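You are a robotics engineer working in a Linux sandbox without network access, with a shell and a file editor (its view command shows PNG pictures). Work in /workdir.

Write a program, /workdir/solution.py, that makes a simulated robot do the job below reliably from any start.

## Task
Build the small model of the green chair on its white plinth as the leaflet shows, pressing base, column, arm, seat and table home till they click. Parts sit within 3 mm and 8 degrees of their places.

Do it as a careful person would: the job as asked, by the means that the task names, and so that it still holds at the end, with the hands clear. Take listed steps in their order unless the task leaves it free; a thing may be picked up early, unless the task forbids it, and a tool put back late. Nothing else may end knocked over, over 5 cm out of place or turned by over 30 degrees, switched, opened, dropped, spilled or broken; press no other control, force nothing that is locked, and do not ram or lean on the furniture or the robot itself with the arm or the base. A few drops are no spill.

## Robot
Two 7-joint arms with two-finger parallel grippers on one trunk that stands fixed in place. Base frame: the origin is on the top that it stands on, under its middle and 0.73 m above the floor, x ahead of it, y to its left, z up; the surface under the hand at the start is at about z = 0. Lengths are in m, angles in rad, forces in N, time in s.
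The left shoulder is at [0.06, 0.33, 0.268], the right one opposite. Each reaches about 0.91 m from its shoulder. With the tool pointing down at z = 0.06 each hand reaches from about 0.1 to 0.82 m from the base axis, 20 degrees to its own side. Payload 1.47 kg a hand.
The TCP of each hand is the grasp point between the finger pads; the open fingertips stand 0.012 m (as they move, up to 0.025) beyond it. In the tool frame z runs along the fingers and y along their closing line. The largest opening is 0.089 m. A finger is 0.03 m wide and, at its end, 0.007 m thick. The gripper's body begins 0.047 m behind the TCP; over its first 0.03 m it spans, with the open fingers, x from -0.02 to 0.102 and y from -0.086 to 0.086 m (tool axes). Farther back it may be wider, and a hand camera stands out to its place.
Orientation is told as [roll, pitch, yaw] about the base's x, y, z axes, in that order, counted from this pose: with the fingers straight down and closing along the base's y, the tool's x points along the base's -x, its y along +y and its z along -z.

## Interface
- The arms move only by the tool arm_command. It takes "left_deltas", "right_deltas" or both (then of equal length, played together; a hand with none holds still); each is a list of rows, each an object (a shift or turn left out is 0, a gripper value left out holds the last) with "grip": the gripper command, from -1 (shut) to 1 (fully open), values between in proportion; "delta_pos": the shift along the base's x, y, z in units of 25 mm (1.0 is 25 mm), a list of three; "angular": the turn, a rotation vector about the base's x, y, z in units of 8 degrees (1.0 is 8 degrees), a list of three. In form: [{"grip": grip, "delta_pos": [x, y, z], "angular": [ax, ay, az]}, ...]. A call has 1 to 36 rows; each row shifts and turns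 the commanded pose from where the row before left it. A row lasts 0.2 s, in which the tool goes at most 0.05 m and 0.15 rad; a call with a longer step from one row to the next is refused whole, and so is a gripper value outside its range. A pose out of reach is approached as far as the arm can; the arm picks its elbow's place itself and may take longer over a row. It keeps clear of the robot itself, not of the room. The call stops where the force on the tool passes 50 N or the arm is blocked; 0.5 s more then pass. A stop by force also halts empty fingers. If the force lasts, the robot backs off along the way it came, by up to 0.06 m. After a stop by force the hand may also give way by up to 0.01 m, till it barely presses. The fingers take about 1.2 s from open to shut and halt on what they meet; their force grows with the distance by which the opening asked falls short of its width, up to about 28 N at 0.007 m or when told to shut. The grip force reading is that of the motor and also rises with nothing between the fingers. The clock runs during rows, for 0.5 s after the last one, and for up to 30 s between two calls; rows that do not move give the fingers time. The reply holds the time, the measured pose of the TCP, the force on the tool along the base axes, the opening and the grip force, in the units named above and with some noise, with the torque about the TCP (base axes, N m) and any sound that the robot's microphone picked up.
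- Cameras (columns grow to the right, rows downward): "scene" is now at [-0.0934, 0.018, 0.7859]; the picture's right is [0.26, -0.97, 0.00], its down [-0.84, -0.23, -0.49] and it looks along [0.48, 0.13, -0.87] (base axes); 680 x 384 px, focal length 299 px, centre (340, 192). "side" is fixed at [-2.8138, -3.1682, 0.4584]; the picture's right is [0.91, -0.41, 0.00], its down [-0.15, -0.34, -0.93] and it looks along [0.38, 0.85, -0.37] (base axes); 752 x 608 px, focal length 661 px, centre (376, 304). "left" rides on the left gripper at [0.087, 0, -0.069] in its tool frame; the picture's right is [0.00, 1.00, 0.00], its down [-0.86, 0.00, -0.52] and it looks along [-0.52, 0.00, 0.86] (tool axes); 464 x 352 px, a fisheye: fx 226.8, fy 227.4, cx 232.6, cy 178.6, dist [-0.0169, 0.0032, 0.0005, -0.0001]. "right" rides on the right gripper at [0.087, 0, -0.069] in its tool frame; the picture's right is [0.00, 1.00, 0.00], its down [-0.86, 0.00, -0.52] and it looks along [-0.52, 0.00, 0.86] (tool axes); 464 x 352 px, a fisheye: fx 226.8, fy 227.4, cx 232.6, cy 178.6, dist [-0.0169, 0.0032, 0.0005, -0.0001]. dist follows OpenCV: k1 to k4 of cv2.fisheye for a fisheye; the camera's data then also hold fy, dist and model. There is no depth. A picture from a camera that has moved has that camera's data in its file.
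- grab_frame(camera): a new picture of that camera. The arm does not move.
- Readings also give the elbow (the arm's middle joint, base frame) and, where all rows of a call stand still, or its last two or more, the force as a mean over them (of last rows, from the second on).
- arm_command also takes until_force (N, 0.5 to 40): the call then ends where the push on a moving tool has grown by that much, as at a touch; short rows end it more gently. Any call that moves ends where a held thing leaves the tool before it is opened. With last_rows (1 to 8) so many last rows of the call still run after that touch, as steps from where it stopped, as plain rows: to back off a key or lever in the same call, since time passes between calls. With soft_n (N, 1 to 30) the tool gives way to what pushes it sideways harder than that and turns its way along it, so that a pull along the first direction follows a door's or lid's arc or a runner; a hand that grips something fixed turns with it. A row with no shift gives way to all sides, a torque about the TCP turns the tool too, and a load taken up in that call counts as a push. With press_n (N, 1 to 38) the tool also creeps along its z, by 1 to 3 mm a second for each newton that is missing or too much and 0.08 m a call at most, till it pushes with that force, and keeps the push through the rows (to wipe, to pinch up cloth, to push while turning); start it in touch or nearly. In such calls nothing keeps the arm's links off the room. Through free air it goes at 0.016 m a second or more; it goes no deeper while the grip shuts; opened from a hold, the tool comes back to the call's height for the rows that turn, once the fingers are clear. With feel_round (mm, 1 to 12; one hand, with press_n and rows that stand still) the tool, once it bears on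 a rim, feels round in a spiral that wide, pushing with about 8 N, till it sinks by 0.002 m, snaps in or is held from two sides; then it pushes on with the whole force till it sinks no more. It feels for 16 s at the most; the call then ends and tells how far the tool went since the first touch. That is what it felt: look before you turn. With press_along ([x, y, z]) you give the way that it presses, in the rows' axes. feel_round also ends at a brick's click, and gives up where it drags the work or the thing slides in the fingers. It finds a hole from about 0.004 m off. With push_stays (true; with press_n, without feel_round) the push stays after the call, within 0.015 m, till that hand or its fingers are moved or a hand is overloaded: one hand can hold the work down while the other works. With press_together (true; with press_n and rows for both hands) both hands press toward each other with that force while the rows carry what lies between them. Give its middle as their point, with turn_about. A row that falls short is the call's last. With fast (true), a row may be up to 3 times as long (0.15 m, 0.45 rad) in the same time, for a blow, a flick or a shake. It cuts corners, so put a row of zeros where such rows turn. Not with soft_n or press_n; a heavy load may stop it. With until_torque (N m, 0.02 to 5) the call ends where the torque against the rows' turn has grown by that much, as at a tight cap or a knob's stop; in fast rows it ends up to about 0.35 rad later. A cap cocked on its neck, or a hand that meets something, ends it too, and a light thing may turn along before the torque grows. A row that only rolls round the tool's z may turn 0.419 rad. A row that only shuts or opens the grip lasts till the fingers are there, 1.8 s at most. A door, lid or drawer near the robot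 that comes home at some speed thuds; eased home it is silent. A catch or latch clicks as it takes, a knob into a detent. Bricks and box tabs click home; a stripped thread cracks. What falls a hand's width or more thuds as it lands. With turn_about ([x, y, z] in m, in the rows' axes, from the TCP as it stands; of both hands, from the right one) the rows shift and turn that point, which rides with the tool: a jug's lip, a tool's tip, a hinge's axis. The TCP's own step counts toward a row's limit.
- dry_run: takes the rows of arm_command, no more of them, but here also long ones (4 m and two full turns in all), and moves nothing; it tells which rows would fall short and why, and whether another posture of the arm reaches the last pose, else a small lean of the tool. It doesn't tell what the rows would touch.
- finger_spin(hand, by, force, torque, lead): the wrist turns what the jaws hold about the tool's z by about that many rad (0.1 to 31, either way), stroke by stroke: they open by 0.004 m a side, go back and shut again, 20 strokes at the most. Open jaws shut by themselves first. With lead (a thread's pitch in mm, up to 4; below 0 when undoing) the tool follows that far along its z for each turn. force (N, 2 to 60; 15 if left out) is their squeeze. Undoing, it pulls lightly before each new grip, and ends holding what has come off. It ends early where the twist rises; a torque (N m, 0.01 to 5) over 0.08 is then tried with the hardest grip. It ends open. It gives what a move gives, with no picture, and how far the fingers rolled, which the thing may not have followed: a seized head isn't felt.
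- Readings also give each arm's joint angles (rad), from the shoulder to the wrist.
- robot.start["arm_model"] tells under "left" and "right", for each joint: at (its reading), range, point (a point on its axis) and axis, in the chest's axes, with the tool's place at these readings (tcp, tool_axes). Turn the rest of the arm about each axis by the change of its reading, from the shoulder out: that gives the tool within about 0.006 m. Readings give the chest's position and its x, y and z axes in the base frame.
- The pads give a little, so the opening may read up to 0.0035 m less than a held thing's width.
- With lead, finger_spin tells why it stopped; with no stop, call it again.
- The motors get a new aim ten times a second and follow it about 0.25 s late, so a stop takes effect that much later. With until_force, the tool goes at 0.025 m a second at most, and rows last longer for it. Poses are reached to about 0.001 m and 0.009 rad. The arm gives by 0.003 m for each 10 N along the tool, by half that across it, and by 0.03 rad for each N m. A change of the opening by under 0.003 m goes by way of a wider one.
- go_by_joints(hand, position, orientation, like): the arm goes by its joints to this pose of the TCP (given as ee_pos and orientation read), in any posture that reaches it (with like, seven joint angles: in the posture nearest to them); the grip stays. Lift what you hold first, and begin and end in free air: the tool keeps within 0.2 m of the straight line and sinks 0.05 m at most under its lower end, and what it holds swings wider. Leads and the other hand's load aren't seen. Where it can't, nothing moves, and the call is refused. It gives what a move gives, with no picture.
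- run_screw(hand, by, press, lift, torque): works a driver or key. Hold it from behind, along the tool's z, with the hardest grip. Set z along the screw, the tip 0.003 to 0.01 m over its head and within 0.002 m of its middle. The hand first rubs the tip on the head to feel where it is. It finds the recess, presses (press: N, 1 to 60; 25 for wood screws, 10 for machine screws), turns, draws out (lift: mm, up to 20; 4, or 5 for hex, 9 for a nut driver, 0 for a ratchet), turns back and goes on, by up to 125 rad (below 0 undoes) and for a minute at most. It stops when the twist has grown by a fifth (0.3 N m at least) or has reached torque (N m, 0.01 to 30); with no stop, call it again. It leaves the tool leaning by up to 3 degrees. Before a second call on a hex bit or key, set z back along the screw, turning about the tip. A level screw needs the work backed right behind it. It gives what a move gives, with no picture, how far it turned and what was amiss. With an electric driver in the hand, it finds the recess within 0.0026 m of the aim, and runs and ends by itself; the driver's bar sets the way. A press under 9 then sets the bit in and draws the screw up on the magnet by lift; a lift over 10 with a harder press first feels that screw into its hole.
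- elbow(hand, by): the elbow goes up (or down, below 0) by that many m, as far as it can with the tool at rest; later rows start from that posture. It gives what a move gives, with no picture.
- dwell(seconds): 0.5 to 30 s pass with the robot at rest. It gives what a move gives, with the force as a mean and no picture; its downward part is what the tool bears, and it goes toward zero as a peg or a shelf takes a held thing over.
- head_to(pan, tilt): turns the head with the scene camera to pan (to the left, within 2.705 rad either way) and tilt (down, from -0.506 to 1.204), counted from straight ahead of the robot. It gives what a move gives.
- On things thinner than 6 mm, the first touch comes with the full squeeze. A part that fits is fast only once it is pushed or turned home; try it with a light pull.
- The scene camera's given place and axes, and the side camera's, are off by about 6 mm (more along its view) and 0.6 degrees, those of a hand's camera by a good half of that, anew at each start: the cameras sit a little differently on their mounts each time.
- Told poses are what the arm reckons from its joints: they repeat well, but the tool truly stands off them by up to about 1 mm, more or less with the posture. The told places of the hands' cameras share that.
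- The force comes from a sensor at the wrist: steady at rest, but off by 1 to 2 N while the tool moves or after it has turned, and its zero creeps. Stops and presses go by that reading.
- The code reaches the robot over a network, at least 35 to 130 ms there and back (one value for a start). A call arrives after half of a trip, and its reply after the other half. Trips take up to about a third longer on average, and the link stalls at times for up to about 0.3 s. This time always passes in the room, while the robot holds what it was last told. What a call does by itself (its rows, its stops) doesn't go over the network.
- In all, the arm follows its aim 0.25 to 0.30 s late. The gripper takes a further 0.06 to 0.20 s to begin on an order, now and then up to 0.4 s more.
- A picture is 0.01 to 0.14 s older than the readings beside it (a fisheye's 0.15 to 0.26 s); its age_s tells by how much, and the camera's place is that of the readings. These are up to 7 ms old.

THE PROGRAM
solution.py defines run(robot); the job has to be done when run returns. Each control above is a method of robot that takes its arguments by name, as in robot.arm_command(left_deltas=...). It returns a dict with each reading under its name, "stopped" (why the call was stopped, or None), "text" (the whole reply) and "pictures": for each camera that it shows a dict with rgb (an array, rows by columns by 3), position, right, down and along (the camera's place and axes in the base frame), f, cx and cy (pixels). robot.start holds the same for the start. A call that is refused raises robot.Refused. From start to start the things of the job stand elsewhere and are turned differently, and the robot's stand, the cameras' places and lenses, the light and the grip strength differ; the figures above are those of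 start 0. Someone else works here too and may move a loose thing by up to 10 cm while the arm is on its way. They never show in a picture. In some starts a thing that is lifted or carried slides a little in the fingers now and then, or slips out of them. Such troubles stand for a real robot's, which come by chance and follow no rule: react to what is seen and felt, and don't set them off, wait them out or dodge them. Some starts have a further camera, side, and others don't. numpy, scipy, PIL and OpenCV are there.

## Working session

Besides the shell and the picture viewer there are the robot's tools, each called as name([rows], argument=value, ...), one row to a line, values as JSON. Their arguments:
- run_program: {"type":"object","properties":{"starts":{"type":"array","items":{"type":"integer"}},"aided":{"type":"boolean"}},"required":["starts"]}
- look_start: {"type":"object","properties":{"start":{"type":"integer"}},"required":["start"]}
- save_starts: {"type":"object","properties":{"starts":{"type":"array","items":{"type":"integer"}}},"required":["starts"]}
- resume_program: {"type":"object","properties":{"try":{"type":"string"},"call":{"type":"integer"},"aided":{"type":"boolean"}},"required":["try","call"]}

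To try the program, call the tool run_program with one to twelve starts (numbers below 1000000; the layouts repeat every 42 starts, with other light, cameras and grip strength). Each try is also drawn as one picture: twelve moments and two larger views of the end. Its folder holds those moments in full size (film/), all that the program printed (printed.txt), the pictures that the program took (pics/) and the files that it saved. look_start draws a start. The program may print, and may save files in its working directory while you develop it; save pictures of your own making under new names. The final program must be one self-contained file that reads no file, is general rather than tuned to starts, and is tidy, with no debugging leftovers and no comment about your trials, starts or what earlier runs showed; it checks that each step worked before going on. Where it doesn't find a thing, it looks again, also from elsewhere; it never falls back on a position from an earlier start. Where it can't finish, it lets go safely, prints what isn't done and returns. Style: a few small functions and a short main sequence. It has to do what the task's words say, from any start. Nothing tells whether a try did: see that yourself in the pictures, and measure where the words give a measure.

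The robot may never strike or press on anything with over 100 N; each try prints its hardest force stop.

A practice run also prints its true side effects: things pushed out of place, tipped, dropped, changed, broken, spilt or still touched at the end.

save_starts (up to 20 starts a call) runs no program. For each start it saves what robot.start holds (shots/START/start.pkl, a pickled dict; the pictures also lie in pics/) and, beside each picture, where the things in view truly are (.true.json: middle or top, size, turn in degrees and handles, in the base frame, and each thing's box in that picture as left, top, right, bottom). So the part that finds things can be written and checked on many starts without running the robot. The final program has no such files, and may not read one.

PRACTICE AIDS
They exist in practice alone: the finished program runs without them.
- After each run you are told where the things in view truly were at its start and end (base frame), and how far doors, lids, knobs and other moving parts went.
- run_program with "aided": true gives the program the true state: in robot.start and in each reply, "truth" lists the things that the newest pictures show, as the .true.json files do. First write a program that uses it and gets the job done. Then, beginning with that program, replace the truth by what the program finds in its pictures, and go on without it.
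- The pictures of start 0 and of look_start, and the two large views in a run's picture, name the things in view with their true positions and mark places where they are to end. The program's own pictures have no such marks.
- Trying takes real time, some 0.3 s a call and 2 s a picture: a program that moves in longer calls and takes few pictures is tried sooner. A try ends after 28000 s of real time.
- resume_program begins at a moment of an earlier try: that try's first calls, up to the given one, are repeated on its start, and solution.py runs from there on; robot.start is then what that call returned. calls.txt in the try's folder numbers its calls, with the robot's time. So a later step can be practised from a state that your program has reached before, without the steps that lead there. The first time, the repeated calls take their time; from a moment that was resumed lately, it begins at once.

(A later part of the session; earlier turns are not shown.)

```bash
cd /workdir && cat src/h_plan.py src/i_look.py
```

```text
# ---------------------------------------------------------------- choosing hand and grasp

# The part's pose, the tool's pose, the arm's posture, how far the fingers open, and by how much the part is left to drop there.
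Station = collections.namedtuple("Station", "cost part tool joints opening drop")
Move = collections.namedtuple("Move", "cost hand grasp take leave")


class Site:
    """The ways in which the hands can take a part at one place, in any of some equal poses, or, given `drops`, leave it."""

    def __init__(self, rooms, part, poses, drops=None, costs=0):
        self.rooms, self.part, self.poses, self.drops = rooms, part, poses, drops or (0,)
        self.holds = np.array([grasp.pose if drops else grasp.first for grasp in part.grasps])
        self.station, tools = functools.cache(self.best_station), poses @ self.holds[:, None]
        self.costs, corners = costs + 2 * (1 + tools[..., 2, 2]), gripper(0).corners
        corners = np.insert(corners[ConvexHull(corners).vertices], 3, 1, axis=1)
        for plane in [(0, 0, 1, self.drops[-1]), *rooms["left"].walls]:
            self.costs[(plane @ tools @ corners.T).min(-1) < 0] = np.inf

    def best_station(self, hand, index):
        room, grasp, options = self.rooms[hand], self.part.grasps[index], []
        for cost, pose in zip(self.costs[index], self.poses):
            for drop, tight in itertools.product(self.drops * bool(np.isfinite(cost)), (0, SPARE / 2)):
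                tool, opening = above(pose, drop) @ self.holds[index], grasp.width + SPARE - tight
                if room.hand_gap(tool, opening) > 0.5 * MM and room.hand_gap(tool, grasp.width) > 0.5 * MM:
                    gaps = room.thing_gaps(above(tool, 0.003), opening)
                    crowding = 0.1 * norm(ramp(gaps, ROOM, 0) ** 2) + ramp(gaps.min(initial=1), 0.004, 0)
                    options.append(Station(cost + 150 * (drop + tight) + crowding, pose, tool, None, opening, drop))
                    break
        stations = (station._replace(cost=station.cost + room.strain(joints, room.arm_gap(joints)), joints=joints)
                    for station in sorted(options, key=cheapness) for joints in working_posture(room, station.tool, station.opening))
        return min(itertools.islice(stations, 5), key=cheapness, default=None)


def cheapness(option):
    return option.cost


def working_posture(room, tool, opening):
    """A posture for a tool's pose from which it can be both drawn back and lifted, if there is one."""
    ends = behind(tool), above(tool)
    for joints in itertools.islice(room.postures(tool, opening, None), 2):
        if all(room.hand_gap((tool + end) / 2, opening) > 0 and list(room.like(end, opening, joints)) for end in ends):
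            return [joints]
    return []


def moves(part, source, goal, firm):
    """Ways to bring a part from one site to another in a single grasp, roughly the best first."""
    costs = np.array([grasp.cost if grasp.firm or not firm else np.inf for grasp in part.grasps])
    costs += RANDOM.random(len(costs)) * 0.5 * part.failures
    least = costs + np.min(source.costs, 1) + np.min(goal.costs, 1)
    for index, hand in itertools.product(np.argsort(least)[:np.isfinite(least).sum()], HANDS):
        if part.allows(index) and (take := source.station(hand, index)) and (leave := goal.station(hand, index)):
            yield Move(costs[index] + take.cost + leave.cost, hand, part.grasps[index], take, leave)


def best_move(part, source, goal, firm, count=8):
    return min(itertools.islice(moves(part, source, goal, firm), count), key=cheapness, default=None)


def rooms_without(rig, *things):
    return {hand: rig.surroundings(hand, things, other_parked=True) for hand in HANDS}


def graspable(rig, part, pose, *without):
    """Whether a hand could take a part in some pose, if certain things were not there."""
    site = Site(rooms_without(rig, part, *without), part, turns(pose, part.looks))
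    return best_move(part, site, site, False, 1) is not None


def free_sites(rig, rooms, part):
    """Sites on the bare bench where a part could be set down, those far from all other parts first."""
    rests = [part.resting(down) for down in (*part.rests, -part.pose[2, :3])]
    points = thinned(part.shape.points, 8 * MM)
    parts = cKDTree(np.concatenate([other.points()[:, :2] for other in rig.others(part) if isinstance(other, Part)]))
    margin = 0.09
    while (margin := margin * 0.9997) > 0.012:
        place = RANDOM.uniform((-0.3, -0.38, 0), (0.24, 0.38, 0))
        pose = rig.things[0].pose @ shift(place) @ turn(Z * RANDOM.uniform(-np.pi, np.pi)) @ RANDOM.choice(rests)
        spread = apply(pose, points)
        if (rig.model.distance(spread).min() > margin / 2 and parts.query(spread[:, :2])[0].min() > margin
                and named(rig, "leaflet").distance(spread).min() > margin
                and all(room.tree.query(spread, distance_upper_bound=margin)[0].min() > margin / 2
                        and min(room.wall_gap(spread).min(), room.sphere_gap(spread).min()) > 0.02 + 1.4 * margin
                        for room in rooms.values())):
            yield Site(rooms, part, turns(pose, part.looks), (0, 2 * MM, 4 * MM), 0.03 / margin)
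            margin *= 0.99


def plan(rig, part, aside=False):
    """The next move for a part and whether it ends in the model; else it leads to a site that allows a better grasp."""
    def passable(move):
        room, load = rooms[move.hand], apply(inv(move.grasp.pose), thinned(part.shape.points, 8 * MM))
        ends = [next(room.like(above(end.tool), end.opening, end.joints)) for end in (move.take, move.leave)]
        return room.route(*ends, move.grasp.width, load) is not None

    rooms, astray = rooms_without(rig, part), np.arange(part.looks) % (part.looks // part.folds) > 0
    source, options = Site(rooms, part, turns(part.pose, part.looks), costs=1.5 * astray), []
    goal = Site(rooms, part, turns(part.target, part.folds), (0,) if part.clicks else tuple(np.arange(-2 * MM, part.depth / 2, 2 * MM)))
    direct = [] if aside else [move for move in [best_move(part, source, goal, True)] if move and passable(move)]
    for site in [] if direct and direct[0].cost < 4 else free_sites(rig, rooms, part):
        if move := best_move(part, source, site, False, 2):
            there = Site(rooms, part, site.poses)
            onward = best_move(part, there if aside else goal, there, True, 2)
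            options.append(move._replace(cost=move.cost + (onward.cost + 3 if onward else 40) - 2 * site.poses[0, 2, 2]))
        if sum((5 / max(option.cost, 5)) ** 1.5 + 0.1 * len(direct) for option in options) >= 4:
            break
    move = next(filter(passable, sorted(options + direct, key=cheapness)[:6]), None)
    return move, any(move is other for other in direct)


def drags(rig, part):
    """Ways to slide a part with the shut fingertips to where it can be grasped: hand, tool's pose, posture and shift."""
    points, rooms = part.points(), rooms_without(rig, part)
    spot = points[np.argmax(points[:, 2] - 0.5 * norm((points - points.mean(0))[:, :2]))]
    touches = sorted(pinches(spot / MM, -Z, Y, 0, (0, 15, 30, 45), [0], [-15], fan(180, 30)), key=lambda touch: touch.pose[2, 2])
    for length, heading in itertools.product((0.03, 0.05, 0.08), turns(np.eye(4), 12)[:, :3, 0]):
        way = heading * length
        if (all(other.distance(np.linspace(points, points + way, 4)).min() > -0.005 * (other.distance(points).min() < 0.005)
                for other in rig.others(part)) and graspable(rig, part, shift(0.7 * way) @ part.pose)):
            for touch, (hand, room) in itertools.product(touches, rooms.items()):
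                yield from ((hand, touch.pose, joints, way) for joints in working_posture(room, touch.pose, 0)
                            if list(room.like(shift(way) @ touch.pose, 0, joints)))


# ---------------------------------------------------------------- looking

SURE = 0.55
LOW, STEEP = (15, 55), (66, 82)  # degrees over the horizon from which things are looked at


def viewpoints(rig, thing, distance, heights, taken, blinds):
    """Tool poses that show a thing well, from directions unlike those of the views taken so far."""
    middle, points = thing.middle(), apply(thing.pose, probes(thing.shape)[:30])
    azimuth, height = RANDOM.uniform(0, 2 * np.pi, 70), RANDOM.uniform(*heights, 70) * DEG
    ways = np.column_stack([np.cos(azimuth) * np.cos(height), np.sin(azimuth) * np.cos(height), np.sin(height)])
    eyes, worth = middle + ways * distance * RANDOM.uniform(1, 2, (70, 1)), []
    blinds = [other for other in rig.others(thing) + blinds if other.distance(middle[None]) < distance]
    for eye, way in zip(eyes, ways):
        free = [other.shape.depth(eye, unit(points - eye), other.pose) > norm(points - eye) - 0.004 for other in blinds]
        unlike = min([1] + [norm(np.cross(way, unit(view.eye - middle))) for view in taken])
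        worth.append(ramp(np.all(free, 0).mean(), 0.25, 1) ** 2 * unlike * (eye[0] > 0.05) / norm(eye - middle))
    return (looking(eyes[k], middle, roll) for k in np.argsort(worth)[::-1] if worth[k] for roll in (0, 0.6, -0.6))


def look(rig, thing, count, distance=0.0, heights=LOW, taken=()):
    """Add views of a thing from several sides, taken by a hand that holds nothing."""
    views, distance = list(taken), max(distance, 0.11 + 1.4 * thing.shape.radius)
    blinds = [Thing("hand", gripper(rig.opening(hand)), None, rig.pose(hand)) for hand in rig.loads]
    hands = sorted(set(HANDS) - set(rig.loads), key=lambda hand: abs(norm(rig.arms[hand].points[0] - thing.middle()) - 0.55))
    for _ in range(count):
        for hand in hands:
            if rig.travel(hand, viewpoints(rig, thing, distance, heights, views, blinds)):
                views.append(rig.picture(hand))
                break
    return views


def scan(rig, middle):
    """Views of the whole bench, from high above and from all sides."""
    views, phase = [], RANDOM.uniform(180, 220)
    for hand, sides in (("right", (-0.3, -0.1)), ("left", (0.08, 0.26))):
        home = rig.arms[hand].points[0] + (0.3, 0, 0.1)
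        for k in range(10):
            target = middle + (-0.11, sides[k % 2], 0)
            eye = target + turn(Z * (phase + 36 * k) * DEG)[:3, 0] * (0.22, 0.12, 0.28)[k % 3] + 0.36 * Z
            if rig.travel(hand, (looking(eye + (home - eye) * pull, target, roll)
                                 for pull in (0, 0.2, 0.4, 0.6) for roll in (0, 0.6, -0.6))):
                views.append(rig.picture(hand))
        rig.park(hand)
    return views


def bench_box(rig, top):
    return np.array([0.04, rig.things[0].pose[1, 3] - 0.45, -CELL]), np.r_[rig.walls[:2, 3], top]


def survey(rig):
    """Find the walls, the plinth, the fixtures and the parts. Till then the hands stay high and near their start."""
    views = [rig.view(hand, rig.robot.start["pictures"][hand]) for hand in HANDS]
    ceiling, leftmost = [0, 0, 1, -0.18], max(rig.arms["left"].points[0, 1] + 0.15, rig.pose("left")[1, 3] + 0.09)
    rig.walls = np.array([[-1, 0, 0, 0.64], [0, -1, 0, leftmost], ceiling])
    rig.park(*HANDS)
    views += [rig.picture(hand) for hand in HANDS]
    rig.walls[1] = find_walls(views)[1]
    plinth = Thing("plinth", plinth_shape(), "white")
    views += scan(rig, find_fixture(plinth, views, (0.1, -0.5), rig.walls[:2, 3], [])[0][:3, 3])
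    for camera in rig.cameras.values():
        calibrate(camera, views)
    rig.walls = find_walls(views)
    plinth.pose = find_fixture(plinth, views, (0.1, -0.5), rig.walls[:, 3], [])[0]
    rig.things.append(plinth)
    low, high = bench_box(rig, 0)
    for thing in fixtures():
        thing.pose, score = find_fixture(thing, views, low, high - 0.03 * X, rig.things)
        log(thing.name, score, thing.pose)
        rig.things.append(thing)
    rig.things += kit()
    find_parts(rig, views)
    rig.things.append(Thing("unseen", Shape([box((200, 750), (-300, -20), (0, 190))], spacing=15), None, shift(Y * low[1])))
    rig.model = Thing("model", Shape([box((-300, 125), (-125, 140), (0, 240))]), None, plinth.pose)
    log("plinth", plinth.pose, rig.walls[:, 3])
    plinth.pose = fit(plinth, plinth.pose, look(rig, plinth, 4), rig.others(plinth), (3, 2, 2), LEVEL)
    log("plinth", plinth.pose)


def named(rig, name):
    return next(thing for thing in rig.things if thing.name == name)


def loose_parts(rig):
    return [thing for thing in rig.things if isinstance(thing, Part) and thing not in rig.built.values()]


def find_parts(rig, views):
    """Find all loose parts anew, the large ones first."""
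    parts = loose_parts(rig)
    for part in parts:
        part.pose = None
    for large in (True, False):
        low, high = bench_box(rig, 0.154 if large else 0.104)
        if not large and not any(thing.name == "clutter" for thing in rig.things):
            rig.things += find_clutter(views, low - 0.12 * Y, high - 0.05, rig.others())
        search = Search(views, low, high, rig.others(), rig.walls)
        for part in parts:
            if (part.name in ("seat", "table", "star base")) == large:
                part.pose, part.sure = search.find(part)
                if part.pose is not None:
                    search.exclude(part, 0.005)
                    search.known.append(part)


def search_round(rig, part, views, reach):
    middle, reach = part.middle(), part.shape.radius + reach
    low, high = np.r_[middle[:2] - reach, -CELL], middle + np.multiply(reach, (1, 1, 1.3))
    pose, part.sure = Search(views, low, high, rig.others(part), rig.walls).find(part) if len(views) > 1 else (None, 0)
    part.pose = pose if part.sure > 0.3 else part.pose
    return part.sure


def locate(rig, part):
    """Measure from close by how a part lies. If it is not there, look round about, and then over the whole bench."""
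    for enough in (SURE, 0.7 * SURE) * (part.pose is not None):
        if search_round(rig, part, look(rig, part, int(part.name == "castor"), 0, STEEP, look(rig, part, 3)), 0.02) > enough:
            return
        if enough == SURE and part.sure < 0.7 * SURE:
            search_round(rig, part, look(rig, part, 5, 0.3, (35, 70)), 0.15)
    find_parts(rig, scan(rig, rig.things[0].pose[:3, 3]))
    raise Failed(f"the {part.name} is nowhere to be seen")
```

```bash
cd /workdir && cat src/j_job.py dev.py mk.sh lg.sh ed.py
```

```text
# ---------------------------------------------------------------- taking and placing

def approach(rig, hand, pose, start):
    """Go the last stretch to a pose, slowly at its end; tells whether the hand met something."""
    near = pose + (start - pose) * min(1, 0.012 / norm((start - pose)[:3, 3]))
    return rig.slide(hand, near, 0.005, until_force=5) or rig.slide(hand, pose, 0.0015, until_force=4)


def release(rig, hand, station):
    rig.loads.pop(hand, None)
    rig.grip(hand, max(station.opening, rig.opening(hand) + SPARE / 2), rest=8)
    rig.slide(hand, behind(rig.aim[hand]), until_force=10)


def take(rig, part, move):
    hand, grasp, tool = move.hand, move.grasp, move.take.tool
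    rig.park(*HANDS)
    rig.grip(hand, move.take.opening)
    if not rig.travel(hand, [behind(tool)], move.take.joints):
        raise Failed(f"there is no way to the {part.name}")
    views, others = [rig.picture(hand)], rig.others(part)
    still_there = agreement(part, fit(part, part.pose, views, others, (4, 2), (MM, 1e-6)), views, others)
    log("pregrasp", still_there, vs_truth(rig, part))
    if still_there < 0.3:
        raise Failed(f"the {part.name} has moved")
    if approach(rig, hand, tool, behind(tool)) and distance(rig.pose(hand), tool) > 3 * MM:
        log("met at", inv(tool) @ rig.pose(hand))
        rig.slide(hand, behind(tool))
        raise Failed(f"something is in the way to the {part.name}")
    if grasp.propped:
        rig.nudge(hand, -Z * 0.005, 0.5 * MM, until_force=1.5)
    width = rig.grip(hand, 0)
    log("width", width, grasp.width)
    if not max(grasp.width - 10 * MM, 1.5 * MM) < width < grasp.width + 1.5 * MM:
        release(rig, hand, move.take)
        raise Failed(f"the fingers did not close on the {part.name} as they should")
    rig.loads[hand], part.pose = (part, grasp.pose @ inv(tool) @ rig.aim[hand]), tool @ inv(grasp.pose)
    if rig.nudge(hand, Z * (LIFT - part.points()[:, 2].min(initial=0)), until_force=12):
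        release(rig, hand, move.take)
        raise Failed(f"the {part.name} does not come free")


def measure_grasp(rig, hand, further):
    """See how the part lies in the fingers, with the hand's own camera and in some further views from the other."""
    views = look(rig, rig.loads[hand][0], further, taken=[rig.picture(hand)])
    part, grasp = rig.loads[hand]
    tool, others = rig.aim[hand], rig.others(part)
    doubt, best = np.array([0.003, 0.5 * MM, 0.0015, 0.02, 0.1, 0.01]), -1
    for slip in RANDOM.normal(0, 2 * doubt, (20, 6)) * np.sign(range(20))[:, None]:
        guess = tool @ shift(slip[:3]) @ turn(slip[3:]) @ inv(grasp)
        pose = fit(part, guess, views, others, (12, 8, 5, 3, 2, 2), doubt, tool[:3, :3])
        if (sure := agreement(part, pose, views, others)) > best + 0.1:
            part.pose, best = pose, sure
        if best > SURE:
            break
    log("in hand", agreement(part, tool @ inv(grasp), views, others), agreement(part, part.pose, views, others), grasp @ inv(tool) @ part.pose)
    log("   vs truth", vs_truth(rig, part), "parent", *[(fit(p, p.pose, views, rig.others(p), (3, 2), (MM, 1e-6)) - p.pose)[:3, 3] / MM for p in [part.parent] if p])
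    rig.loads[hand] = part, inv(part.pose) @ tool
    return rig.loads[hand][1]


def press_home(rig, hand, part, tool, drop):
    """Press a part down, harder each time, feeling for its hole while it stands high; tells whether it is home."""
    def height():
        return (rig.pose(hand) - tool)[2, 3]

    for force in (3, 5, 8) if part.clicks else (2,):
        feel = {"feel_round": 4} if height() > 2.5 * MM + max(drop, 0) else {}
        if (force == 3 or not rig.clicks) if part.clicks else feel:
            rig.call("arm_command", **{hand + "_deltas": [{}] * 8}, press_n=force, press_along=[0, 0, -1], **feel)
            rig.aim[hand] = rig.pose(hand)
            log("pressed", force, feel, (rig.pose(hand) - tool)[:3, 3] / MM, rig.force(hand), rig.reading["stopped"])
    return rig.clicks > 0 if part.clicks else height() < 3.7 * MM + max(drop, 0)


def leave(rig, part, move, final):
    hand, station, depth = move.hand, move.leave, part.depth * final
    if not rig.travel(hand, [above(station.tool)], station.joints):
        raise Failed(f"there is no way to carry the {part.name}")
    for _ in range(3):
        tool, rig.clicks = station.part @ measure_grasp(rig, hand, 2 * final), 0
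        if not rig.slide(hand, above(tool, max(depth, station.drop) + 0.004), 0.005, until_force=5):
            rig.slide(hand, above(tool, -1.5 * MM), MM, until_force=3)
        log("lowered", (rig.pose(hand) - tool)[:3, 3] / MM, rig.force(hand))
        if not final or press_home(rig, hand, part, tool, station.drop):
            return release(rig, hand, station)
        rig.nudge(hand, Z * (above(tool) - rig.aim[hand])[2, 3])
    raise Failed(f"the {part.name} does not go into its place")


def put_back(rig, move):
    """Lower what the hand still holds where it came from, or else straight down, and let it go."""
    if move.hand in rig.loads:
        rig.park(OTHER[move.hand])
        rig.travel(move.hand, [above(move.take.tool)], move.take.joints)
        rig.nudge(move.hand, -Z * rig.loads[move.hand][0].points()[:, 2].min(), 0.003, until_force=3)
        release(rig, move.hand, move.take)


def sits(part):
    """Whether a part is within 3 mm and 8 degrees of its place."""
    angle = norm(rotvec(inv(part.pose) @ turns(part.target, part.looks if part.looks < ROUND else 180))).min()
    log("sits?", part.name, (part.pose - part.target)[:3, 3] / MM, angle / DEG)
    return norm((part.pose - part.target)[:3, 3]) < 3 * MM and angle < 8 * DEG


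def check(rig, part, views):
    """Whether views show a part in its place."""
    if part.name == "castor":
        return stem_stands(part.target, views)
    others = rig.others(part)
    part.pose = fit(part, part.pose, views, others, doubt=(0.004, 0.02))
    part.sure = agreement(part, part.pose, views, others)
    log("check", part.sure, vs_truth(rig, part))
    return sits(part) and part.sure > 0.3


def inspect(rig, part):
    """Look whether a part is in its place, and look again if it seems not to be."""
    return any(len(views := look(rig, part, count, heights=STEEP if part.name == "castor" else LOW)) and check(rig, part, views)
               for count in ((1, 2) if part.name == "castor" else (2, 4)))


# ---------------------------------------------------------------- the job

def carry(rig, part, aside=False):
    """Find a part and bring it into the model, or a step nearer to that, or out of the way; tells whether it is in."""
    rig.park(*HANDS)
    locate(rig, part)
    move, final = plan(rig, part, aside)
    if move is None:
        return make_room(rig, part)
    log("move", part.name, final, move.cost, move.hand, "take", move.take.cost, lean(move.take.tool), "leave", move.leave.cost, lean(move.leave.tool), move.leave.drop, move.grasp.pose, move.leave.part)
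    try:
        take(rig, part, move)
        leave(rig, part, move, final)
    finally:
        put_back(rig, move)
    part.pose = move.leave.part
    if final and not inspect(rig, part):
        if not part.clicks:
            raise Failed(f"the {part.name} does not stay in its place")
        print(f"The {part.name} has clicked, but it is not seen in its place.")
    return final


def make_room(rig, part):
    """For a part that no hand can grasp, set aside the neighbour that is in the way, or else slide the part."""
    near = [other for other in rig.others(part) if other in loose_parts(rig) and gap_from_above(part.points(), other) < 0.1]
    for other in sorted(near, key=lambda other: gap_from_above(part.points(), other)):
        if graspable(rig, part, part.pose, other) and graspable(rig, other, other.pose):
            return carry(rig, other, aside=True)
    for hand, tool, joints, way in itertools.islice(drags(rig, part), 5):
        rig.park(*HANDS)
        rig.grip(hand, 0)
        if rig.travel(hand, [above(tool)], joints):
            rig.slide(hand, above(tool, -0.004), 0.002, until_force=2)
            rig.nudge(hand, way, 0.002, press_n=3, press_along=[0, 0, -1])
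            rig.nudge(hand, Z * LIFT)
            part.pose = shift(way) @ part.pose
            log("dragged", hand, tool, way)
            return False
    raise Failed(f"no hand can grasp the {part.name}")


def gap_from_above(points, other):
    return cKDTree(points[:, :2]).query(other.points()[:, :2])[0].min()


def clear_site(rig, part):
    """Set aside the parts that lie on the plinth, and those that the table is going to hide from the hands."""
    top = apply(rig.things[0].pose, lattice((-0.102, -0.1, 0), (0.094, 0.1, 0), CELL).reshape(-1, 3))
    for other in loose_parts(rig):
        if other.pose is not None and (other is not part or part.name == "castor"):
            hidden = part.name == "table" and gap_from_above(apply(part.target, part.shape.points), other) < 0.09
            if gap_from_above(top, other) < CELL or hidden and rig.model.distance(other.points()).min() < 0:
                carry(rig, other, aside=True)


def build_in(rig, step):
    name, parent, place = step
    target = rig.things[0].pose.copy()
    target[:3, 3] = apply(named(rig, parent).pose, np.multiply([place], MM))
    for attempt in range(10):
        part = max((part for part in loose_parts(rig) if part.name == name), key=lambda part: part.sure - 0.2 * part.failures)
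        part.target, part.parent = target, named(rig, parent)
        try:
            clear_site(rig, part)
            if carry(rig, part):
                rig.built[step] = part
                return
        except Failed as reason:
            log("FAILED", reason)
            part.failures += 1
            if part.failures > MAXFAIL or rig.bumps > 3:
                raise
    raise Failed(f"the {name} does not sit in its place")


def build(rig, steps):
    for step in steps:
        if step not in rig.built:
            build_in(rig, step)


def review(rig, names):
    """Look whether parts that merely stand in the model have stayed in their places."""
    rig.park(*HANDS)
    rig.built = {step: part for step, part in rig.built.items() if part.name not in names or inspect(rig, part)}


def run(robot):
    rig = Rig(robot)
    try:
        survey(rig)
        build(rig, STEPS[:6])
        review(rig, ["sign", "castor"])
        build(rig, STEPS)
        review(rig, ["sign", "tablet", "bottle"])
        build(rig, STEPS)
    except Failed as reason:
        print(f"Stopped, as {reason}. Not built in:", ", ".join(step[0] for step in STEPS if step not in rig.built))
    with contextlib.suppress(Failed):
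        rig.park(*HANDS)


# ---------------------------------------------------------------- development aids (stripped from the final file)
import pickle, time, os
cv2.setNumThreads(1)
_T0=time.time(); _LOG=open('log.txt','w'); _SHOTS=open('shots.pkl','wb'); _N=[0,0]; _CALLS=open('moves.txt','w')
def _f(x):
    if isinstance(x,np.ndarray) and x.shape==(4,4): return '<%s %s>'%(np.round(x[:3,3]*1e3,1).tolist(),np.round(rotvec(x)/DEG,1).tolist())
    if isinstance(x,np.ndarray): return str(np.round(x,3).tolist())
    if isinstance(x,(float,np.floating)): return '%.4g'%x
    return str(x)
def log(*a): print('[%4.0f c%d p%d]'%(time.time()-_T0,*_N),*map(_f,a),file=_LOG,flush=True)
_call,_view=Rig.call,Rig.view
def _dcall(s,control,**k):
    q0=s.joints(k['hand']) if control=='go_by_joints' else None
    _N[0]+=1; r=_call(s,control,**k)
    if q0 is not None and abs(s.joints(k['hand'])-k['like']).max()>.4: log('POSTURE OFF',k['hand'],q0,np.array(k['like']),s.joints(k['hand']))
    if r and 'until_force' not in k and 'press_n' not in k: log('STOPPED',control,r)
    h=k.get('hand') or ('left' if 'left_deltas' in k else 'right'); print(_N[0],control,h,_f(s.pose(h)),_f(s.force(h)),'w%.1f'%(s.opening(h)*1e3),{x:y for x,y in k.items() if x in('until_force','press_n','feel_round')},r or '',file=_CALLS,flush=True)
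    if s.reading.get('heard'): log('heard',s.reading['heard'])
    return r
def _dview(s,hand,picture):
    pickle.dump(dict(hand=hand,pic=picture,truth=_TR[0],read={k:v for k,v in s.reading.items() if k not in('pictures','truth')}),_SHOTS); _SHOTS.flush()
    v=_view(s,hand,picture); v.n=_N[1]; _N[1]+=1; s.truth=_TR[0] or []; return v
Rig.call,Rig.view=_dcall,_dview
_TR=[None]
class _Proxy:
    def __init__(s,r): s.r=r
    def __getattr__(s,k): return getattr(s.r,k)
    def grab_frame(s,camera):
        r=s.r.grab_frame(camera=camera); _N[0]+=1; _TR[0]=r.get('truth'); return r
_build,_survey=build_in,survey
def _state(rig): return dict(things=rig.things,cameras=rig.cameras,walls=rig.walls,parked=rig.parked,model=rig.model)
class _P(pickle.Pickler):
    def persistent_id(s,o): return o.__name__ if isinstance(o,type) and globals().get(o.__name__) is o and o.__name__ in('Thing','Part','Shape','Camera','Grasp','View') else None
class _U(pickle.Unpickler):
    def persistent_load(s,n): return globals()[n]
_STEP=[0]
def build_in(rig,*a):
    k=STEPS.index(a[0])
    log('=== STEP',k,a[0][0],'cpu',time.process_time()); _P(open(f'state{k}.pkl','wb')).dump([(t.name,t.pose,t.shape if t.tone is None else None,{x:getattr(t,x) for x in('sure','target') if hasattr(t,x)}|{'step':[STEPS.index(s) for s,p in rig.built.items() if p is t]}) for t in rig.things]+[{x:y for x,y in _state(rig).items() if x!='things'}])
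    if k>=UNTIL: raise Failed('dev stop')
    return _build(rig,*a)
def restore(rig,run,k):
    *T,d=_U(open(f'/workdir/runs/{run}/state{k}.pkl','rb')).load(); rig.__dict__.update(d)
    fresh=[Thing("plinth", plinth_shape(), "white")]+fixtures()+kit(); rig.things=[]
    for name,pose,shape,extra in T:
        t=Thing(name,shape,None) if shape else fresh.pop([f.name for f in fresh].index(name)); t.pose=pose; t.__dict__.update(extra); rig.things.append(t); rig.built.update({STEPS[k]:t for k in t.step})
def survey(rig):
    if not RESUME: return _survey(rig)
    restore(rig,*RESUME)
if RESUME:
    def _init(s,robot,_i=Rig.__init__):
        st=robot.start; s0=pickle.load(open('/workdir/shots/0/start.pkl','rb'))
        if 'left_ee_pos' not in st: st.update(robot.dwell(seconds=.5))
        st['pictures']=s0['pictures']; st.setdefault('arm_model',s0['arm_model']); st.setdefault('chest position',s0['chest position']); _i(s,robot)
    Rig.__init__=_init
_run=run
def run(robot):
    try: _run(_Proxy(robot))
    except Exception:
        import traceback; log(traceback.format_exc()); print(traceback.format_exc()[-600:])
    log('END cpu',time.process_time())
def lean(T): return '%d°'%round(np.arccos(np.clip(-T[2,2],-1,1))/DEG)
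def vs_truth(rig,part):
    c=[t for t in rig.truth if t['name'].endswith(part.name)]
    if not c: return '-'
    c=min(c,key=lambda c:norm(c['centre']-part.middle())); P=min(turns(part.pose,part.folds),key=lambda P:norm(c['centre']-part.middle(P)))
    return '%s t%d/%d'%(np.round((part.middle(P)-c['centre'])*1e3,1).tolist(),np.arccos(np.clip(P[2,2],-1,1))/DEG,c.get('tilt',0))
MAXFAIL=3
# usage: sh mk.sh [UNTIL] [RUN STEP]
( cat src/*.py; echo; echo "UNTIL=${1:-99}"; if [ -n "$2" ]; then echo "RESUME=('$2',$3)"; else echo "RESUME=None"; fi; cat dev.py ) > solution.py
python -c "import ast;ast.parse(open('solution.py').read())"
# usage: sh lg.sh RUN FROMSTEP [N]
sed -n "/=== STEP $2 /,\$p" runs/$1/log.txt | grep -vE "  marks|no route|refused${X:+|$X}" | sed -E "s/^\[ *([0-9]+) c([0-9]+) p([0-9]+)\]/c\2 p\3/; s/, / /g; s/stopped in row [0-9]+ \(.*hand\): //; s/\{'feel_round': 4\}/F/; s/( [0-9.]+ [0-9.-]+ <[^>]*>) [0-9.-]+ [0-9.-]+ <.*/\1/; s/([0-9]\.[0-9][0-9])[0-9]+/\1/g; s/it sank and bears.*/sank/" | cut -c1-${W:-150} | head -${3:-50}
import sys
def ed(f,*pairs):
    f=f if '.' in f else [x for x in __import__('glob').glob('/workdir/src/'+f+'*.py')][0]
    s=open(f).read()
    for a,b in zip(pairs[::2],pairs[1::2]):
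        if s.count(a)!=1: print('!! MATCHES',s.count(a),f,a[:70]); continue
        s=s.replace(a,b)
    open(f,'w').write(s)
def cut(f,a,b,new):
    f=f if '.' in f else __import__('glob').glob('/workdir/src/'+f+'*.py')[0]
    s=open(f).read(); i=s.index(a); j=s.index(b,i) if b else len(s); open(f,'w').write(s[:i]+new+s[j:])
```

```bash
cd /workdir && for s in 1 12; do echo "#### $s"; head -22 runs/043_start$s/log.txt | sed -E "s/^\[ *([0-9]+) c([0-9]+) p([0-9]+)\]/c\2 p\3/; s/, / /g" | cut -c1-150; X="width|pregrasp|sits|in hand|vs truth|lowered|stem" W=150 sh lg.sh 043_start$s 0 45; done
```

```text
#### 1
c69 p24 leaflet 1.601 <[540.6 104.3 0.0] [-0.0 0.0 0.0]>
c69 p24 parts board 0.9456 <[361.7 348.2 -0.0] [-0.0 0.0 0.1]>
c69 p24 table rest 0.7426 <[274.6 -167.1 -0.0] [-0.0 0.0 -0.4]>
c69 p24 strip 1.155 <[236.9 103.5 -0.0] [-0.0 -0.0 0.3]>
c69 p24 seat 0.6978 0.96 <[435.2 272.9 14.7] [17.6 14.4 -101.1]> 0.6402 0.9616 <[435.2 272.9 14.7] [17.6 14.4 -101.1]>
c69 p24 table 0.6261 0.8348 <[324.9 -161.6 19.7] [-0.2 -0.6 -0.3]> 0.5577 0.834 <[324.9 -161.6 19.7] [-0.2 -0.6 -0.2]>
c69 p24 star base 0.523 0.8855 <[433.6 -130.9 -1.5] [0.0 -0.0 -0.0]> 0.2961 0.1 <[307.5 -201.1 27.9] [5.6 16.0 68.1]>
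c69 p24 sign 0.7016 0.8383 <[228.5 -86.0 12.0] [-0.0 0.0 -0.2]> 0.5516 0.9006 <[230.3 -86.0 8.8] [0.1 -3.5 -0.5]>
c69 p24 tablet 0.7153 0.929 <[275.9 -86.1 12.0] [-0.0 0.0 -0.3]> 0.5653 0.9412 <[275.9 -86.0 46.6] [179.6 -0.6 -0.6]>
c69 p24 bottle 0.3093 0.8706 <[179.9 29.7 -1.0] [-0.5 2.0 -162.1]> 0.3086 0.8482 <[179.6 29.8 -1.3] [0.3 2.8 -56.3]>
c69 p24 swing arm 0.4412 0.868 <[202.9 357.3 10.5] [30.0 -87.0 -46.7]> 0.4384 0.8702 <[202.9 357.3 10.5] [29.9 -86.9 -46.7]>
c69 p24 column 0.4663 0.6022 <[324.5 418.6 12.0] [-0.0 0.0 0.1]> 0.4631 0.6022 <[324.5 418.6 12.0] [-0.0 0.0 0.1]>
c69 p24 castor 0.3093 0.7756 <[295.0 149.3 15.7] [-31.4 -126.3 8.7]> 0.3051 0.7784 <[280.7 149.3 12.0] [69.1 92.1 55.7]>
c69 p24 castor 0.2672 0.9495 <[148.8 73.8 0.5] [17.6 7.2 14.8]> 0.3184 0.7463 <[201.6 88.2 4.3] [-56.8 -47.9 -89.2]>
c69 p24 castor 0.272 0.7732 <[141.8 471.8 1.8] [-22.5 65.4 -78.1]> 0.2745 0.7674 <[140.9 470.0 7.7] [-20.4 105.2 -28.1]>
c69 p24 castor 0.2384 0.921 <[184.8 318.3 1.3] [12.6 9.8 -104.2]> 0.2394 0.9177 <[190.3 320.6 5.0] [78.0 25.3 -126.5]>
c69 p24 castor 0.2025 0.9547 <[184.0 -106.5 -0.2] [18.9 -15.1 -167.7]> 0.2026 0.9519 <[182.9 -106.6 -0.3] [-1.9 -12.9 -101.0]>
c69 p24 plinth <[409.2 103.5 -0.0] [0.0 0.0 0.0]> [0.73 0.485]
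c83 p28 plinth <[407.9 103.5 -0.0] [-0.0 0.0 -0.1]>
c83 p28 === STEP 0 sign cpu 55.54
c95 p31 seat 0.6568 0.8861 <[435.3 272.5 14.4] [18.0 14.3 -101.0]> 0.6515 0.8842 <[435.4 272.5 14.4] [18.0 14.2 -101.0]>
c115 p35 castor 0.5517 0.683 <[287.7 150.9 -0.2] [5.2 7.3 -160.7]> 0.5415 0.6628 <[287.1 151.2 -0.2] [-1.0 12.2 -178.8]>
c83 p28 === STEP 0 sign cpu 55.54
c95 p31 seat 0.65 0.88 <[435.3 272.5 14.4] [18.0 14.3 -101.0]>
c115 p35 castor 0.55 0.68 <[287.7 150.9 -0.2] [5.2 7.3 -160.7]>
c115 p35 move castor False 3.10 right take 1.29 0° leave 0.51 0° 0 <[7.0 0.0 31.0] [180.0 -0.0 0.0]> <[617.6 -218.0 -0.0] [0.0 0.0 127.8]>
c146 p40 sign 0.73 0.62 <[229.1 -85.4 12.0] [-0.0 0.0 -0.3]>
c146 p40 move sign True 0.14 left take 0.16 15° leave -0.02 15° -0.00 <[0.0 4.3 38.9] [119.3 119.3 -15.7]> <[308.7 103.8 15.5] [0.0 0.0 179.9]>
c171 p44 pressed 2 F [0.97 0.12 0.09] [0.8 0.0 0.4] sank
c179 p46 check 0.84 [-0.6 -0.5 -2.3] t0/0
c179 p46 === STEP 1 castor cpu 90.92
c192 p49 seat 0.74 0.87 <[435.7 272.2 14.1] [18.0 13.9 -100.8]>
c203 p52 column 0.44 0.70 <[324.0 418.6 12.0] [-0.0 0.0 0.1]>
c203 p52 move column False 2.73 left take 1.00 10° leave 0.70 10° 0 <[3.2 0.0 91.2] [179.3 -0.0 -15.7]> <[479.2 -263.4 -0.0] [-0.0 -0.0 -169.7]>
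c240 p58 castor 0.44 0.80 <[182.2 -106.1 0.4] [-4.3 -1.0 -91.3]>
c240 p58 move castor True 0.29 left take 0.06 10° leave 0.23 10° 0 <[3.8 0.0 30.7] [179.3 -0.0 -15.7]> <[487.9 103.3 16.0] [-0.0 0.0 -60.1]>
c259 p60 pressed 2 F [1.92 1.90 0.94] [-0.2 -0.5 0.6] sank
c273 p63 === STEP 2 castor cpu 123.1
c284 p66 seat 0.62 0.84 <[435.0 272.6 13.6] [17.9 14.5 -101.1]>
c290 p66 dragged left <[419.2 162.2 123.2] [180.0 -0.0 0.0]> [0.03 0.0 0.0]
c307 p70 castor 0.58 0.84 <[150.0 71.0 0.0] [-0.9 -6.1 -132.4]>
c307 p70 move castor False 39.6 right take 0.13 20° leave 1.47 20° 0 <[7.5 0.0 29.7] [177.3 -0.0 -31.3]> <[603.9 -143.9 -0.0] [-0.0 0.0 -85.8]>
c339 p75 seat 0.75 0.87 <[431.8 278.2 15.0] [18.0 19.9 -93.0]>
c339 p75 move seat False 11.79 right take 0.85 51° leave 4.45 44° 0 <[79.6 10.2 124.9] [111.1 120.8 -49.1]> <[136.2 -99.6 2.1] [12.2 12.7 -87.1]>
c376 p81 castor 0.45 0.90 <[183.4 315.9 -0.0] [-2.4 2.1 0.7]>
c376 p81 move castor True 1.21 right take 0.37 30° leave 0.84 30° 0.00 <[11.0 0.0 28.1] [173.9 -0.0 -46.6]> <[432.8 179.6 16.0] [0.0 0.0 119.9]>
c408 p86 === STEP 3 castor cpu 320.5
c432 p90 castor 0.49 0.83 <[603.8 -143.2 0.2] [-8.1 3.1 -84.6]>
c432 p90 move castor True 0.55 right take 0.16 20° leave 0.09 20° -0.00 <[8.2 0.0 31.6] [177.3 -0.0 -31.3]> <[343.3 150.7 16.0] [0.0 0.0 29.9]>
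c454 p93 === STEP 4 castor cpu 334.9
c467 p96 castor 0.00 0.50 <[155.7 468.1 5.9] [-122.2 4.4 119.3]>
c480 p99 castor 0.00 0.38 <[155.7 469.2 5.2] [119.4 -13.5 -133.7]>
c480 p99 FAILED no hand can grasp the castor
c499 p103 castor 0.50 0.76 <[620.4 -221.0 -0.1] [-7.2 -3.9 56.3]>
c499 p103 move castor True 0.02 right take 0.00 0° leave 0.01 0° -0.00 <[0.0 0.0 31.0] [180.0 -0.0 0.0]> <[343.0 56.7 16.0] [-0.0 0.0 -30.1]>
c531 p108 === STEP 5 castor cpu 358
c546 p111 castor 0.00 0.32 <[152.5 473.1 1.5] [103.9 10.6 -146.1]>
c562 p116 castor 0.05 0.72 <[149.3 470.8 -1.2] [12.0 13.6 -100.9]>
c574 p119 castor 0.00 0.49 <[153.7 464.2 9.0] [-76.4 -72.0 9.0]>
c574 p119 FAILED no hand can grasp the castor
c586 p122 castor 0.01 0.25 <[153.4 470.9 3.3] [-117.2 6.1 124.9]>
c603 p127 castor 0.07 0.67 <[156.5 468.2 4.1] [-114.8 3.5 126.8]>
c613 p130 castor 0.00 0.44 <[155.3 468.7 5.0] [-117.4 6.6 124.7]>
c613 p130 FAILED no hand can grasp the castor
c625 p133 castor 0.00 0.50 <[156.0 467.6 5.3] [120.1 -23.1 -129.8]>
c636 p136 castor 0.00 0.43 <[156.4 467.5 5.9] [-109.4 7.8 134.3]>
c636 p136 FAILED no hand can grasp the castor
#### 12
c69 p24 leaflet 1.602 <[539.8 104.0 0.0] [0.0 0.0 -0.0]>
c69 p24 parts board 0.9666 <[315.7 362.9 -0.0] [-0.0 -0.0 -4.1]>
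c69 p24 table rest 0.799 <[274.5 -167.4 -0.0] [-0.0 -0.0 0.0]>
c69 p24 strip 1.257 <[207.4 117.0 -0.0] [-0.0 -0.0 -4.7]>
c69 p24 seat 0.7135 0.9065 <[366.2 294.2 41.8] [43.7 43.6 -71.8]> 0.7111 0.9072 <[366.2 294.2 41.8] [43.7 43.6 -71.8]>
c69 p24 table 0.7137 0.8409 <[325.5 -162.0 18.9] [-0.2 -0.4 -0.1]> 0.694 0.8436 <[325.5 -162.0 19.0] [-0.2 -0.4 -0.2]>
c69 p24 star base 0.6321 0.8706 <[434.2 -131.0 -1.8] [-0.1 0.3 144.0]> 0.4628 0.05069 <[301.3 -214.3 85.6] [-37.7 -160.6 -44.2]>
c69 p24 sign 0.6559 0.7344 <[228.4 -85.9 12.0] [-0.0 -0.0 -0.3]> 0.5059 0.7972 <[228.3 -85.8 37.9] [-0.6 -179.7 -0.7]>
c69 p24 tablet 0.8608 0.9596 <[276.0 -86.8 12.0] [-0.0 -0.0 0.1]> 0.5011 0.953 <[276.0 -87.2 11.4] [-1.1 0.0 0.1]>
c69 p24 bottle 0.3028 0.8899 <[296.8 -17.7 -0.9] [-0.5 -0.1 -76.2]> 0.3052 0.8857 <[297.0 -17.6 -1.8] [0.4 0.3 -54.9]>
c69 p24 swing arm 0.3923 0.8582 <[254.0 335.6 23.7] [-93.1 32.5 18.9]> 0.3575 0.8569 <[254.0 335.6 23.8] [-93.1 32.4 18.9]>
c69 p24 column 0.4883 0.7854 <[283.5 436.3 12.0] [-0.0 -0.0 -4.2]> 0.4883 0.4651 <[283.5 435.7 44.6] [-171.8 41.2 -1.0]>
c69 p24 castor 0.3682 0.7559 <[278.5 105.5 5.8] [5.9 69.7 7.8]> 0.4474 0.6711 <[276.1 26.9 6.7] [8.8 86.3 17.4]>
c69 p24 castor 0.3625 0.8439 <[168.4 103.1 10.0] [-79.1 88.9 -61.3]> 0.3576 0.8367 <[181.5 -19.1 15.7] [121.2 102.0 42.3]>
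c69 p24 castor 0.2843 0.9312 <[186.4 -21.2 0.6] [-20.8 2.2 24.4]> 0.2837 0.9289 <[186.2 -21.1 0.5] [-19.9 3.8 27.3]>
c69 p24 castor 0.4557 0.6877 <[277.0 28.5 4.0] [79.4 -8.1 160.5]> 0.4577 0.6703 <[275.6 28.2 7.8] [-19.9 82.2 -28.4]>
c69 p24 castor 0.2557 0.5561 <[172.8 406.1 15.3] [37.2 -114.3 28.7]> 0.2162 0.5891 <[157.3 359.0 14.7] [31.7 62.3 0.5]>
c69 p24 plinth <[408.6 103.2 -0.0] [-0.0 0.0 0.0]> [0.735 0.485]
c81 p28 plinth <[408.9 102.8 -0.0] [-0.0 0.0 -0.1]>
c81 p28 === STEP 0 sign cpu 53.06
c91 p31 seat 0.7053 0.8395 <[366.6 294.1 40.8] [43.3 43.4 -71.8]> 0.675 0.8432 <[366.6 294.1 40.8] [43.3 43.4 -71.8]>
c91 p31 move seat False 45.03 left take 1.175 46° leave 3.525 46° 0 <[1.3 62.0 20.5] [-28.6 111.6 -87.5]> <[148.7 -94.7 31.4] [61.2 23.6 -114.0]>
c81 p28 === STEP 0 sign cpu 53.06
c91 p31 seat 0.70 0.83 <[366.6 294.1 40.8] [43.3 43.4 -71.8]>
c91 p31 move seat False 45.03 left take 1.17 46° leave 3.52 46° 0 <[1.3 62.0 20.5] [-28.6 111.6 -87.5]> <[148.7 -94.7 31.4] [61.2 23.6 -114.0]>
c125 p36 sign 0.71 0.30 <[233.2 -86.4 12.0] [-0.0 -0.0 0.1]>
c140 p41 sign 0.17 0.62 <[226.7 -86.5 12.2] [-1.1 13.5 0.3]>
c152 p44 sign 0.59 0.57 <[227.4 -84.9 11.8] [1.6 12.2 1.3]>
c152 p44 move sign True 0.20 right take 0.28 18° leave -0.07 15° -0.00 <[0.0 -4.3 38.9] [-119.3 119.3 15.7]> <[309.7 102.9 15.5] [0.0 0.0 179.9]>
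c175 p48 pressed 2 F [1.74 2.11 2.17] [0.7 -0.2 2.5] None
c183 p50 check 0.87 [0.7 0.1 -1.0] t0/0
c183 p50 === STEP 1 castor cpu 83.08
c206 p54 castor 0.55 0.84 <[186.9 -18.0 1.2] [3.6 -7.0 -100.0]>
c206 p54 move castor True 0.58 right take 0.36 10° leave 0.21 10° 0 <[3.8 0.0 30.7] [179.3 -0.0 -15.7]> <[488.9 102.7 16.0] [-0.0 0.0 59.9]>
c234 p58 pressed 2 F [0.45 3.54 0.34] [0.2 -0.2 0.9] sank
c240 p59 === STEP 2 castor cpu 95.19
c262 p63 castor 0.63 0.75 <[175.1 102.6 -0.5] [2.1 3.0 133.4]>
c262 p63 move castor True 0.90 right take 0.50 0° leave -0.29 0° -0.00 <[0.0 0.0 41.5] [180.0 -0.0 0.0]> <[433.7 178.8 16.0] [-0.0 0.0 -0.1]>
c285 p66 === STEP 3 castor cpu 103.3
c304 p70 castor 0.49 0.68 <[286.8 104.6 -0.3] [5.0 -9.4 -131.6]>
c304 p70 move castor True 0.66 right take 0.40 0° leave -0.03 0° -0.00 <[7.0 0.0 31.0] [0.0 180.0 0.0]> <[344.2 149.9 16.0] [-0.0 0.0 29.9]>
c322 p72 pressed 2 F [-0.86 1.79 0.79] [0.2 -0.5 0.8] sank
c328 p73 === STEP 4 castor cpu 107.3
c347 p77 castor 0.50 0.69 <[284.4 27.0 -0.4] [6.2 -10.1 -128.7]>
c347 p77 move castor True 0.75 right take 0.45 0° leave 0.01 0° -0.00 <[7.0 0.0 31.0] [180.0 -0.0 0.0]> <[344.1 55.8 16.0] [-0.0 0.0 59.9]>
c359 p78 FAILED the castor slipped out of the fingers
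c376 p82 castor 0.47 0.75 <[315.7 37.3 25.1] [-55.3 -88.0 55.5]>
c376 p82 move castor False 3.76 right take 0.21 0° leave 0.50 0° 0 <[22.0 0.0 9.0] [-0.0 -90.0 -0.0]> <[607.9 -214.7 8.1] [116.6 -20.2 116.6]>
c406 p87 castor 0.03 0.43 <[165.8 398.5 22.4] [-106.3 85.8 -61.0]>
c417 p90 castor 0.00 0.37 <[162.6 390.8 7.2] [96.2 -0.8 0.7]>
c482 p110 seat 0.78 0.94 <[150.6 -99.1 0.9] [19.1 8.3 -130.5]>
c482 p110 table 0.73 0.82 <[325.1 -162.0 18.1] [-0.3 -0.4 -0.1]>
c482 p110 star base 0.64 0.88 <[434.1 -130.8 -1.8] [-0.2 -0.0 72.0]>
c482 p110 tablet 0.84 0.91 <[275.8 -87.0 12.0] [-0.0 -0.0 0.7]>
c482 p110 bottle 0.31 0.84 <[297.3 -17.2 -1.6] [1.0 -0.7 -15.4]>
c482 p110 swing arm 0.40 0.85 <[254.2 335.5 23.1] [-91.5 31.3 19.2]>
c482 p110 column 0.43 0.72 <[283.4 436.6 12.0] [-0.0 -0.0 -4.2]>
c482 p110 castor 0.34 0.97 <[610.7 -209.8 9.1] [131.7 -13.5 90.7]>
c482 p110 castor 0.24 0.54 <[173.5 407.5 14.6] [17.9 -119.8 28.6]>
c482 p110 FAILED the castor is nowhere to be seen
c498 p114 castor 0.55 0.70 <[624.6 -215.4 3.6] [49.5 -53.6 -117.9]>
c498 p114 move castor True 4.20 right take 0.13 14° leave 2.82 70° 0.00 <[18.3 0.0 26.1] [-0.0 -110.0 -0.0]> <[344.1 55.8 16.0] [-0.0 -0.0 -75.1]>
c536 p121 FAILED the castor does not stay in its place
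c554 p125 castor 0.63 0.50 <[352.4 55.1 23.3] [-82.9 -74.2 56.7]>
c569 p129 castor 0.62 0.42 <[341.1 56.3 15.4] [-10.5 32.9 2.2]>
c569 p129 move castor False 2.34 right take 0.31 0° leave 0.56 0° 0 <[0.0 0.0 33.0] [0.0 180.0 0.0]> <[608.0 -201.6 -0.0] [0.0 -0.0 -20.4]>
c600 p134 castor 0.03 0.42 <[173.1 409.9 1.5] [-33.4 -26.1 115.8]>
```

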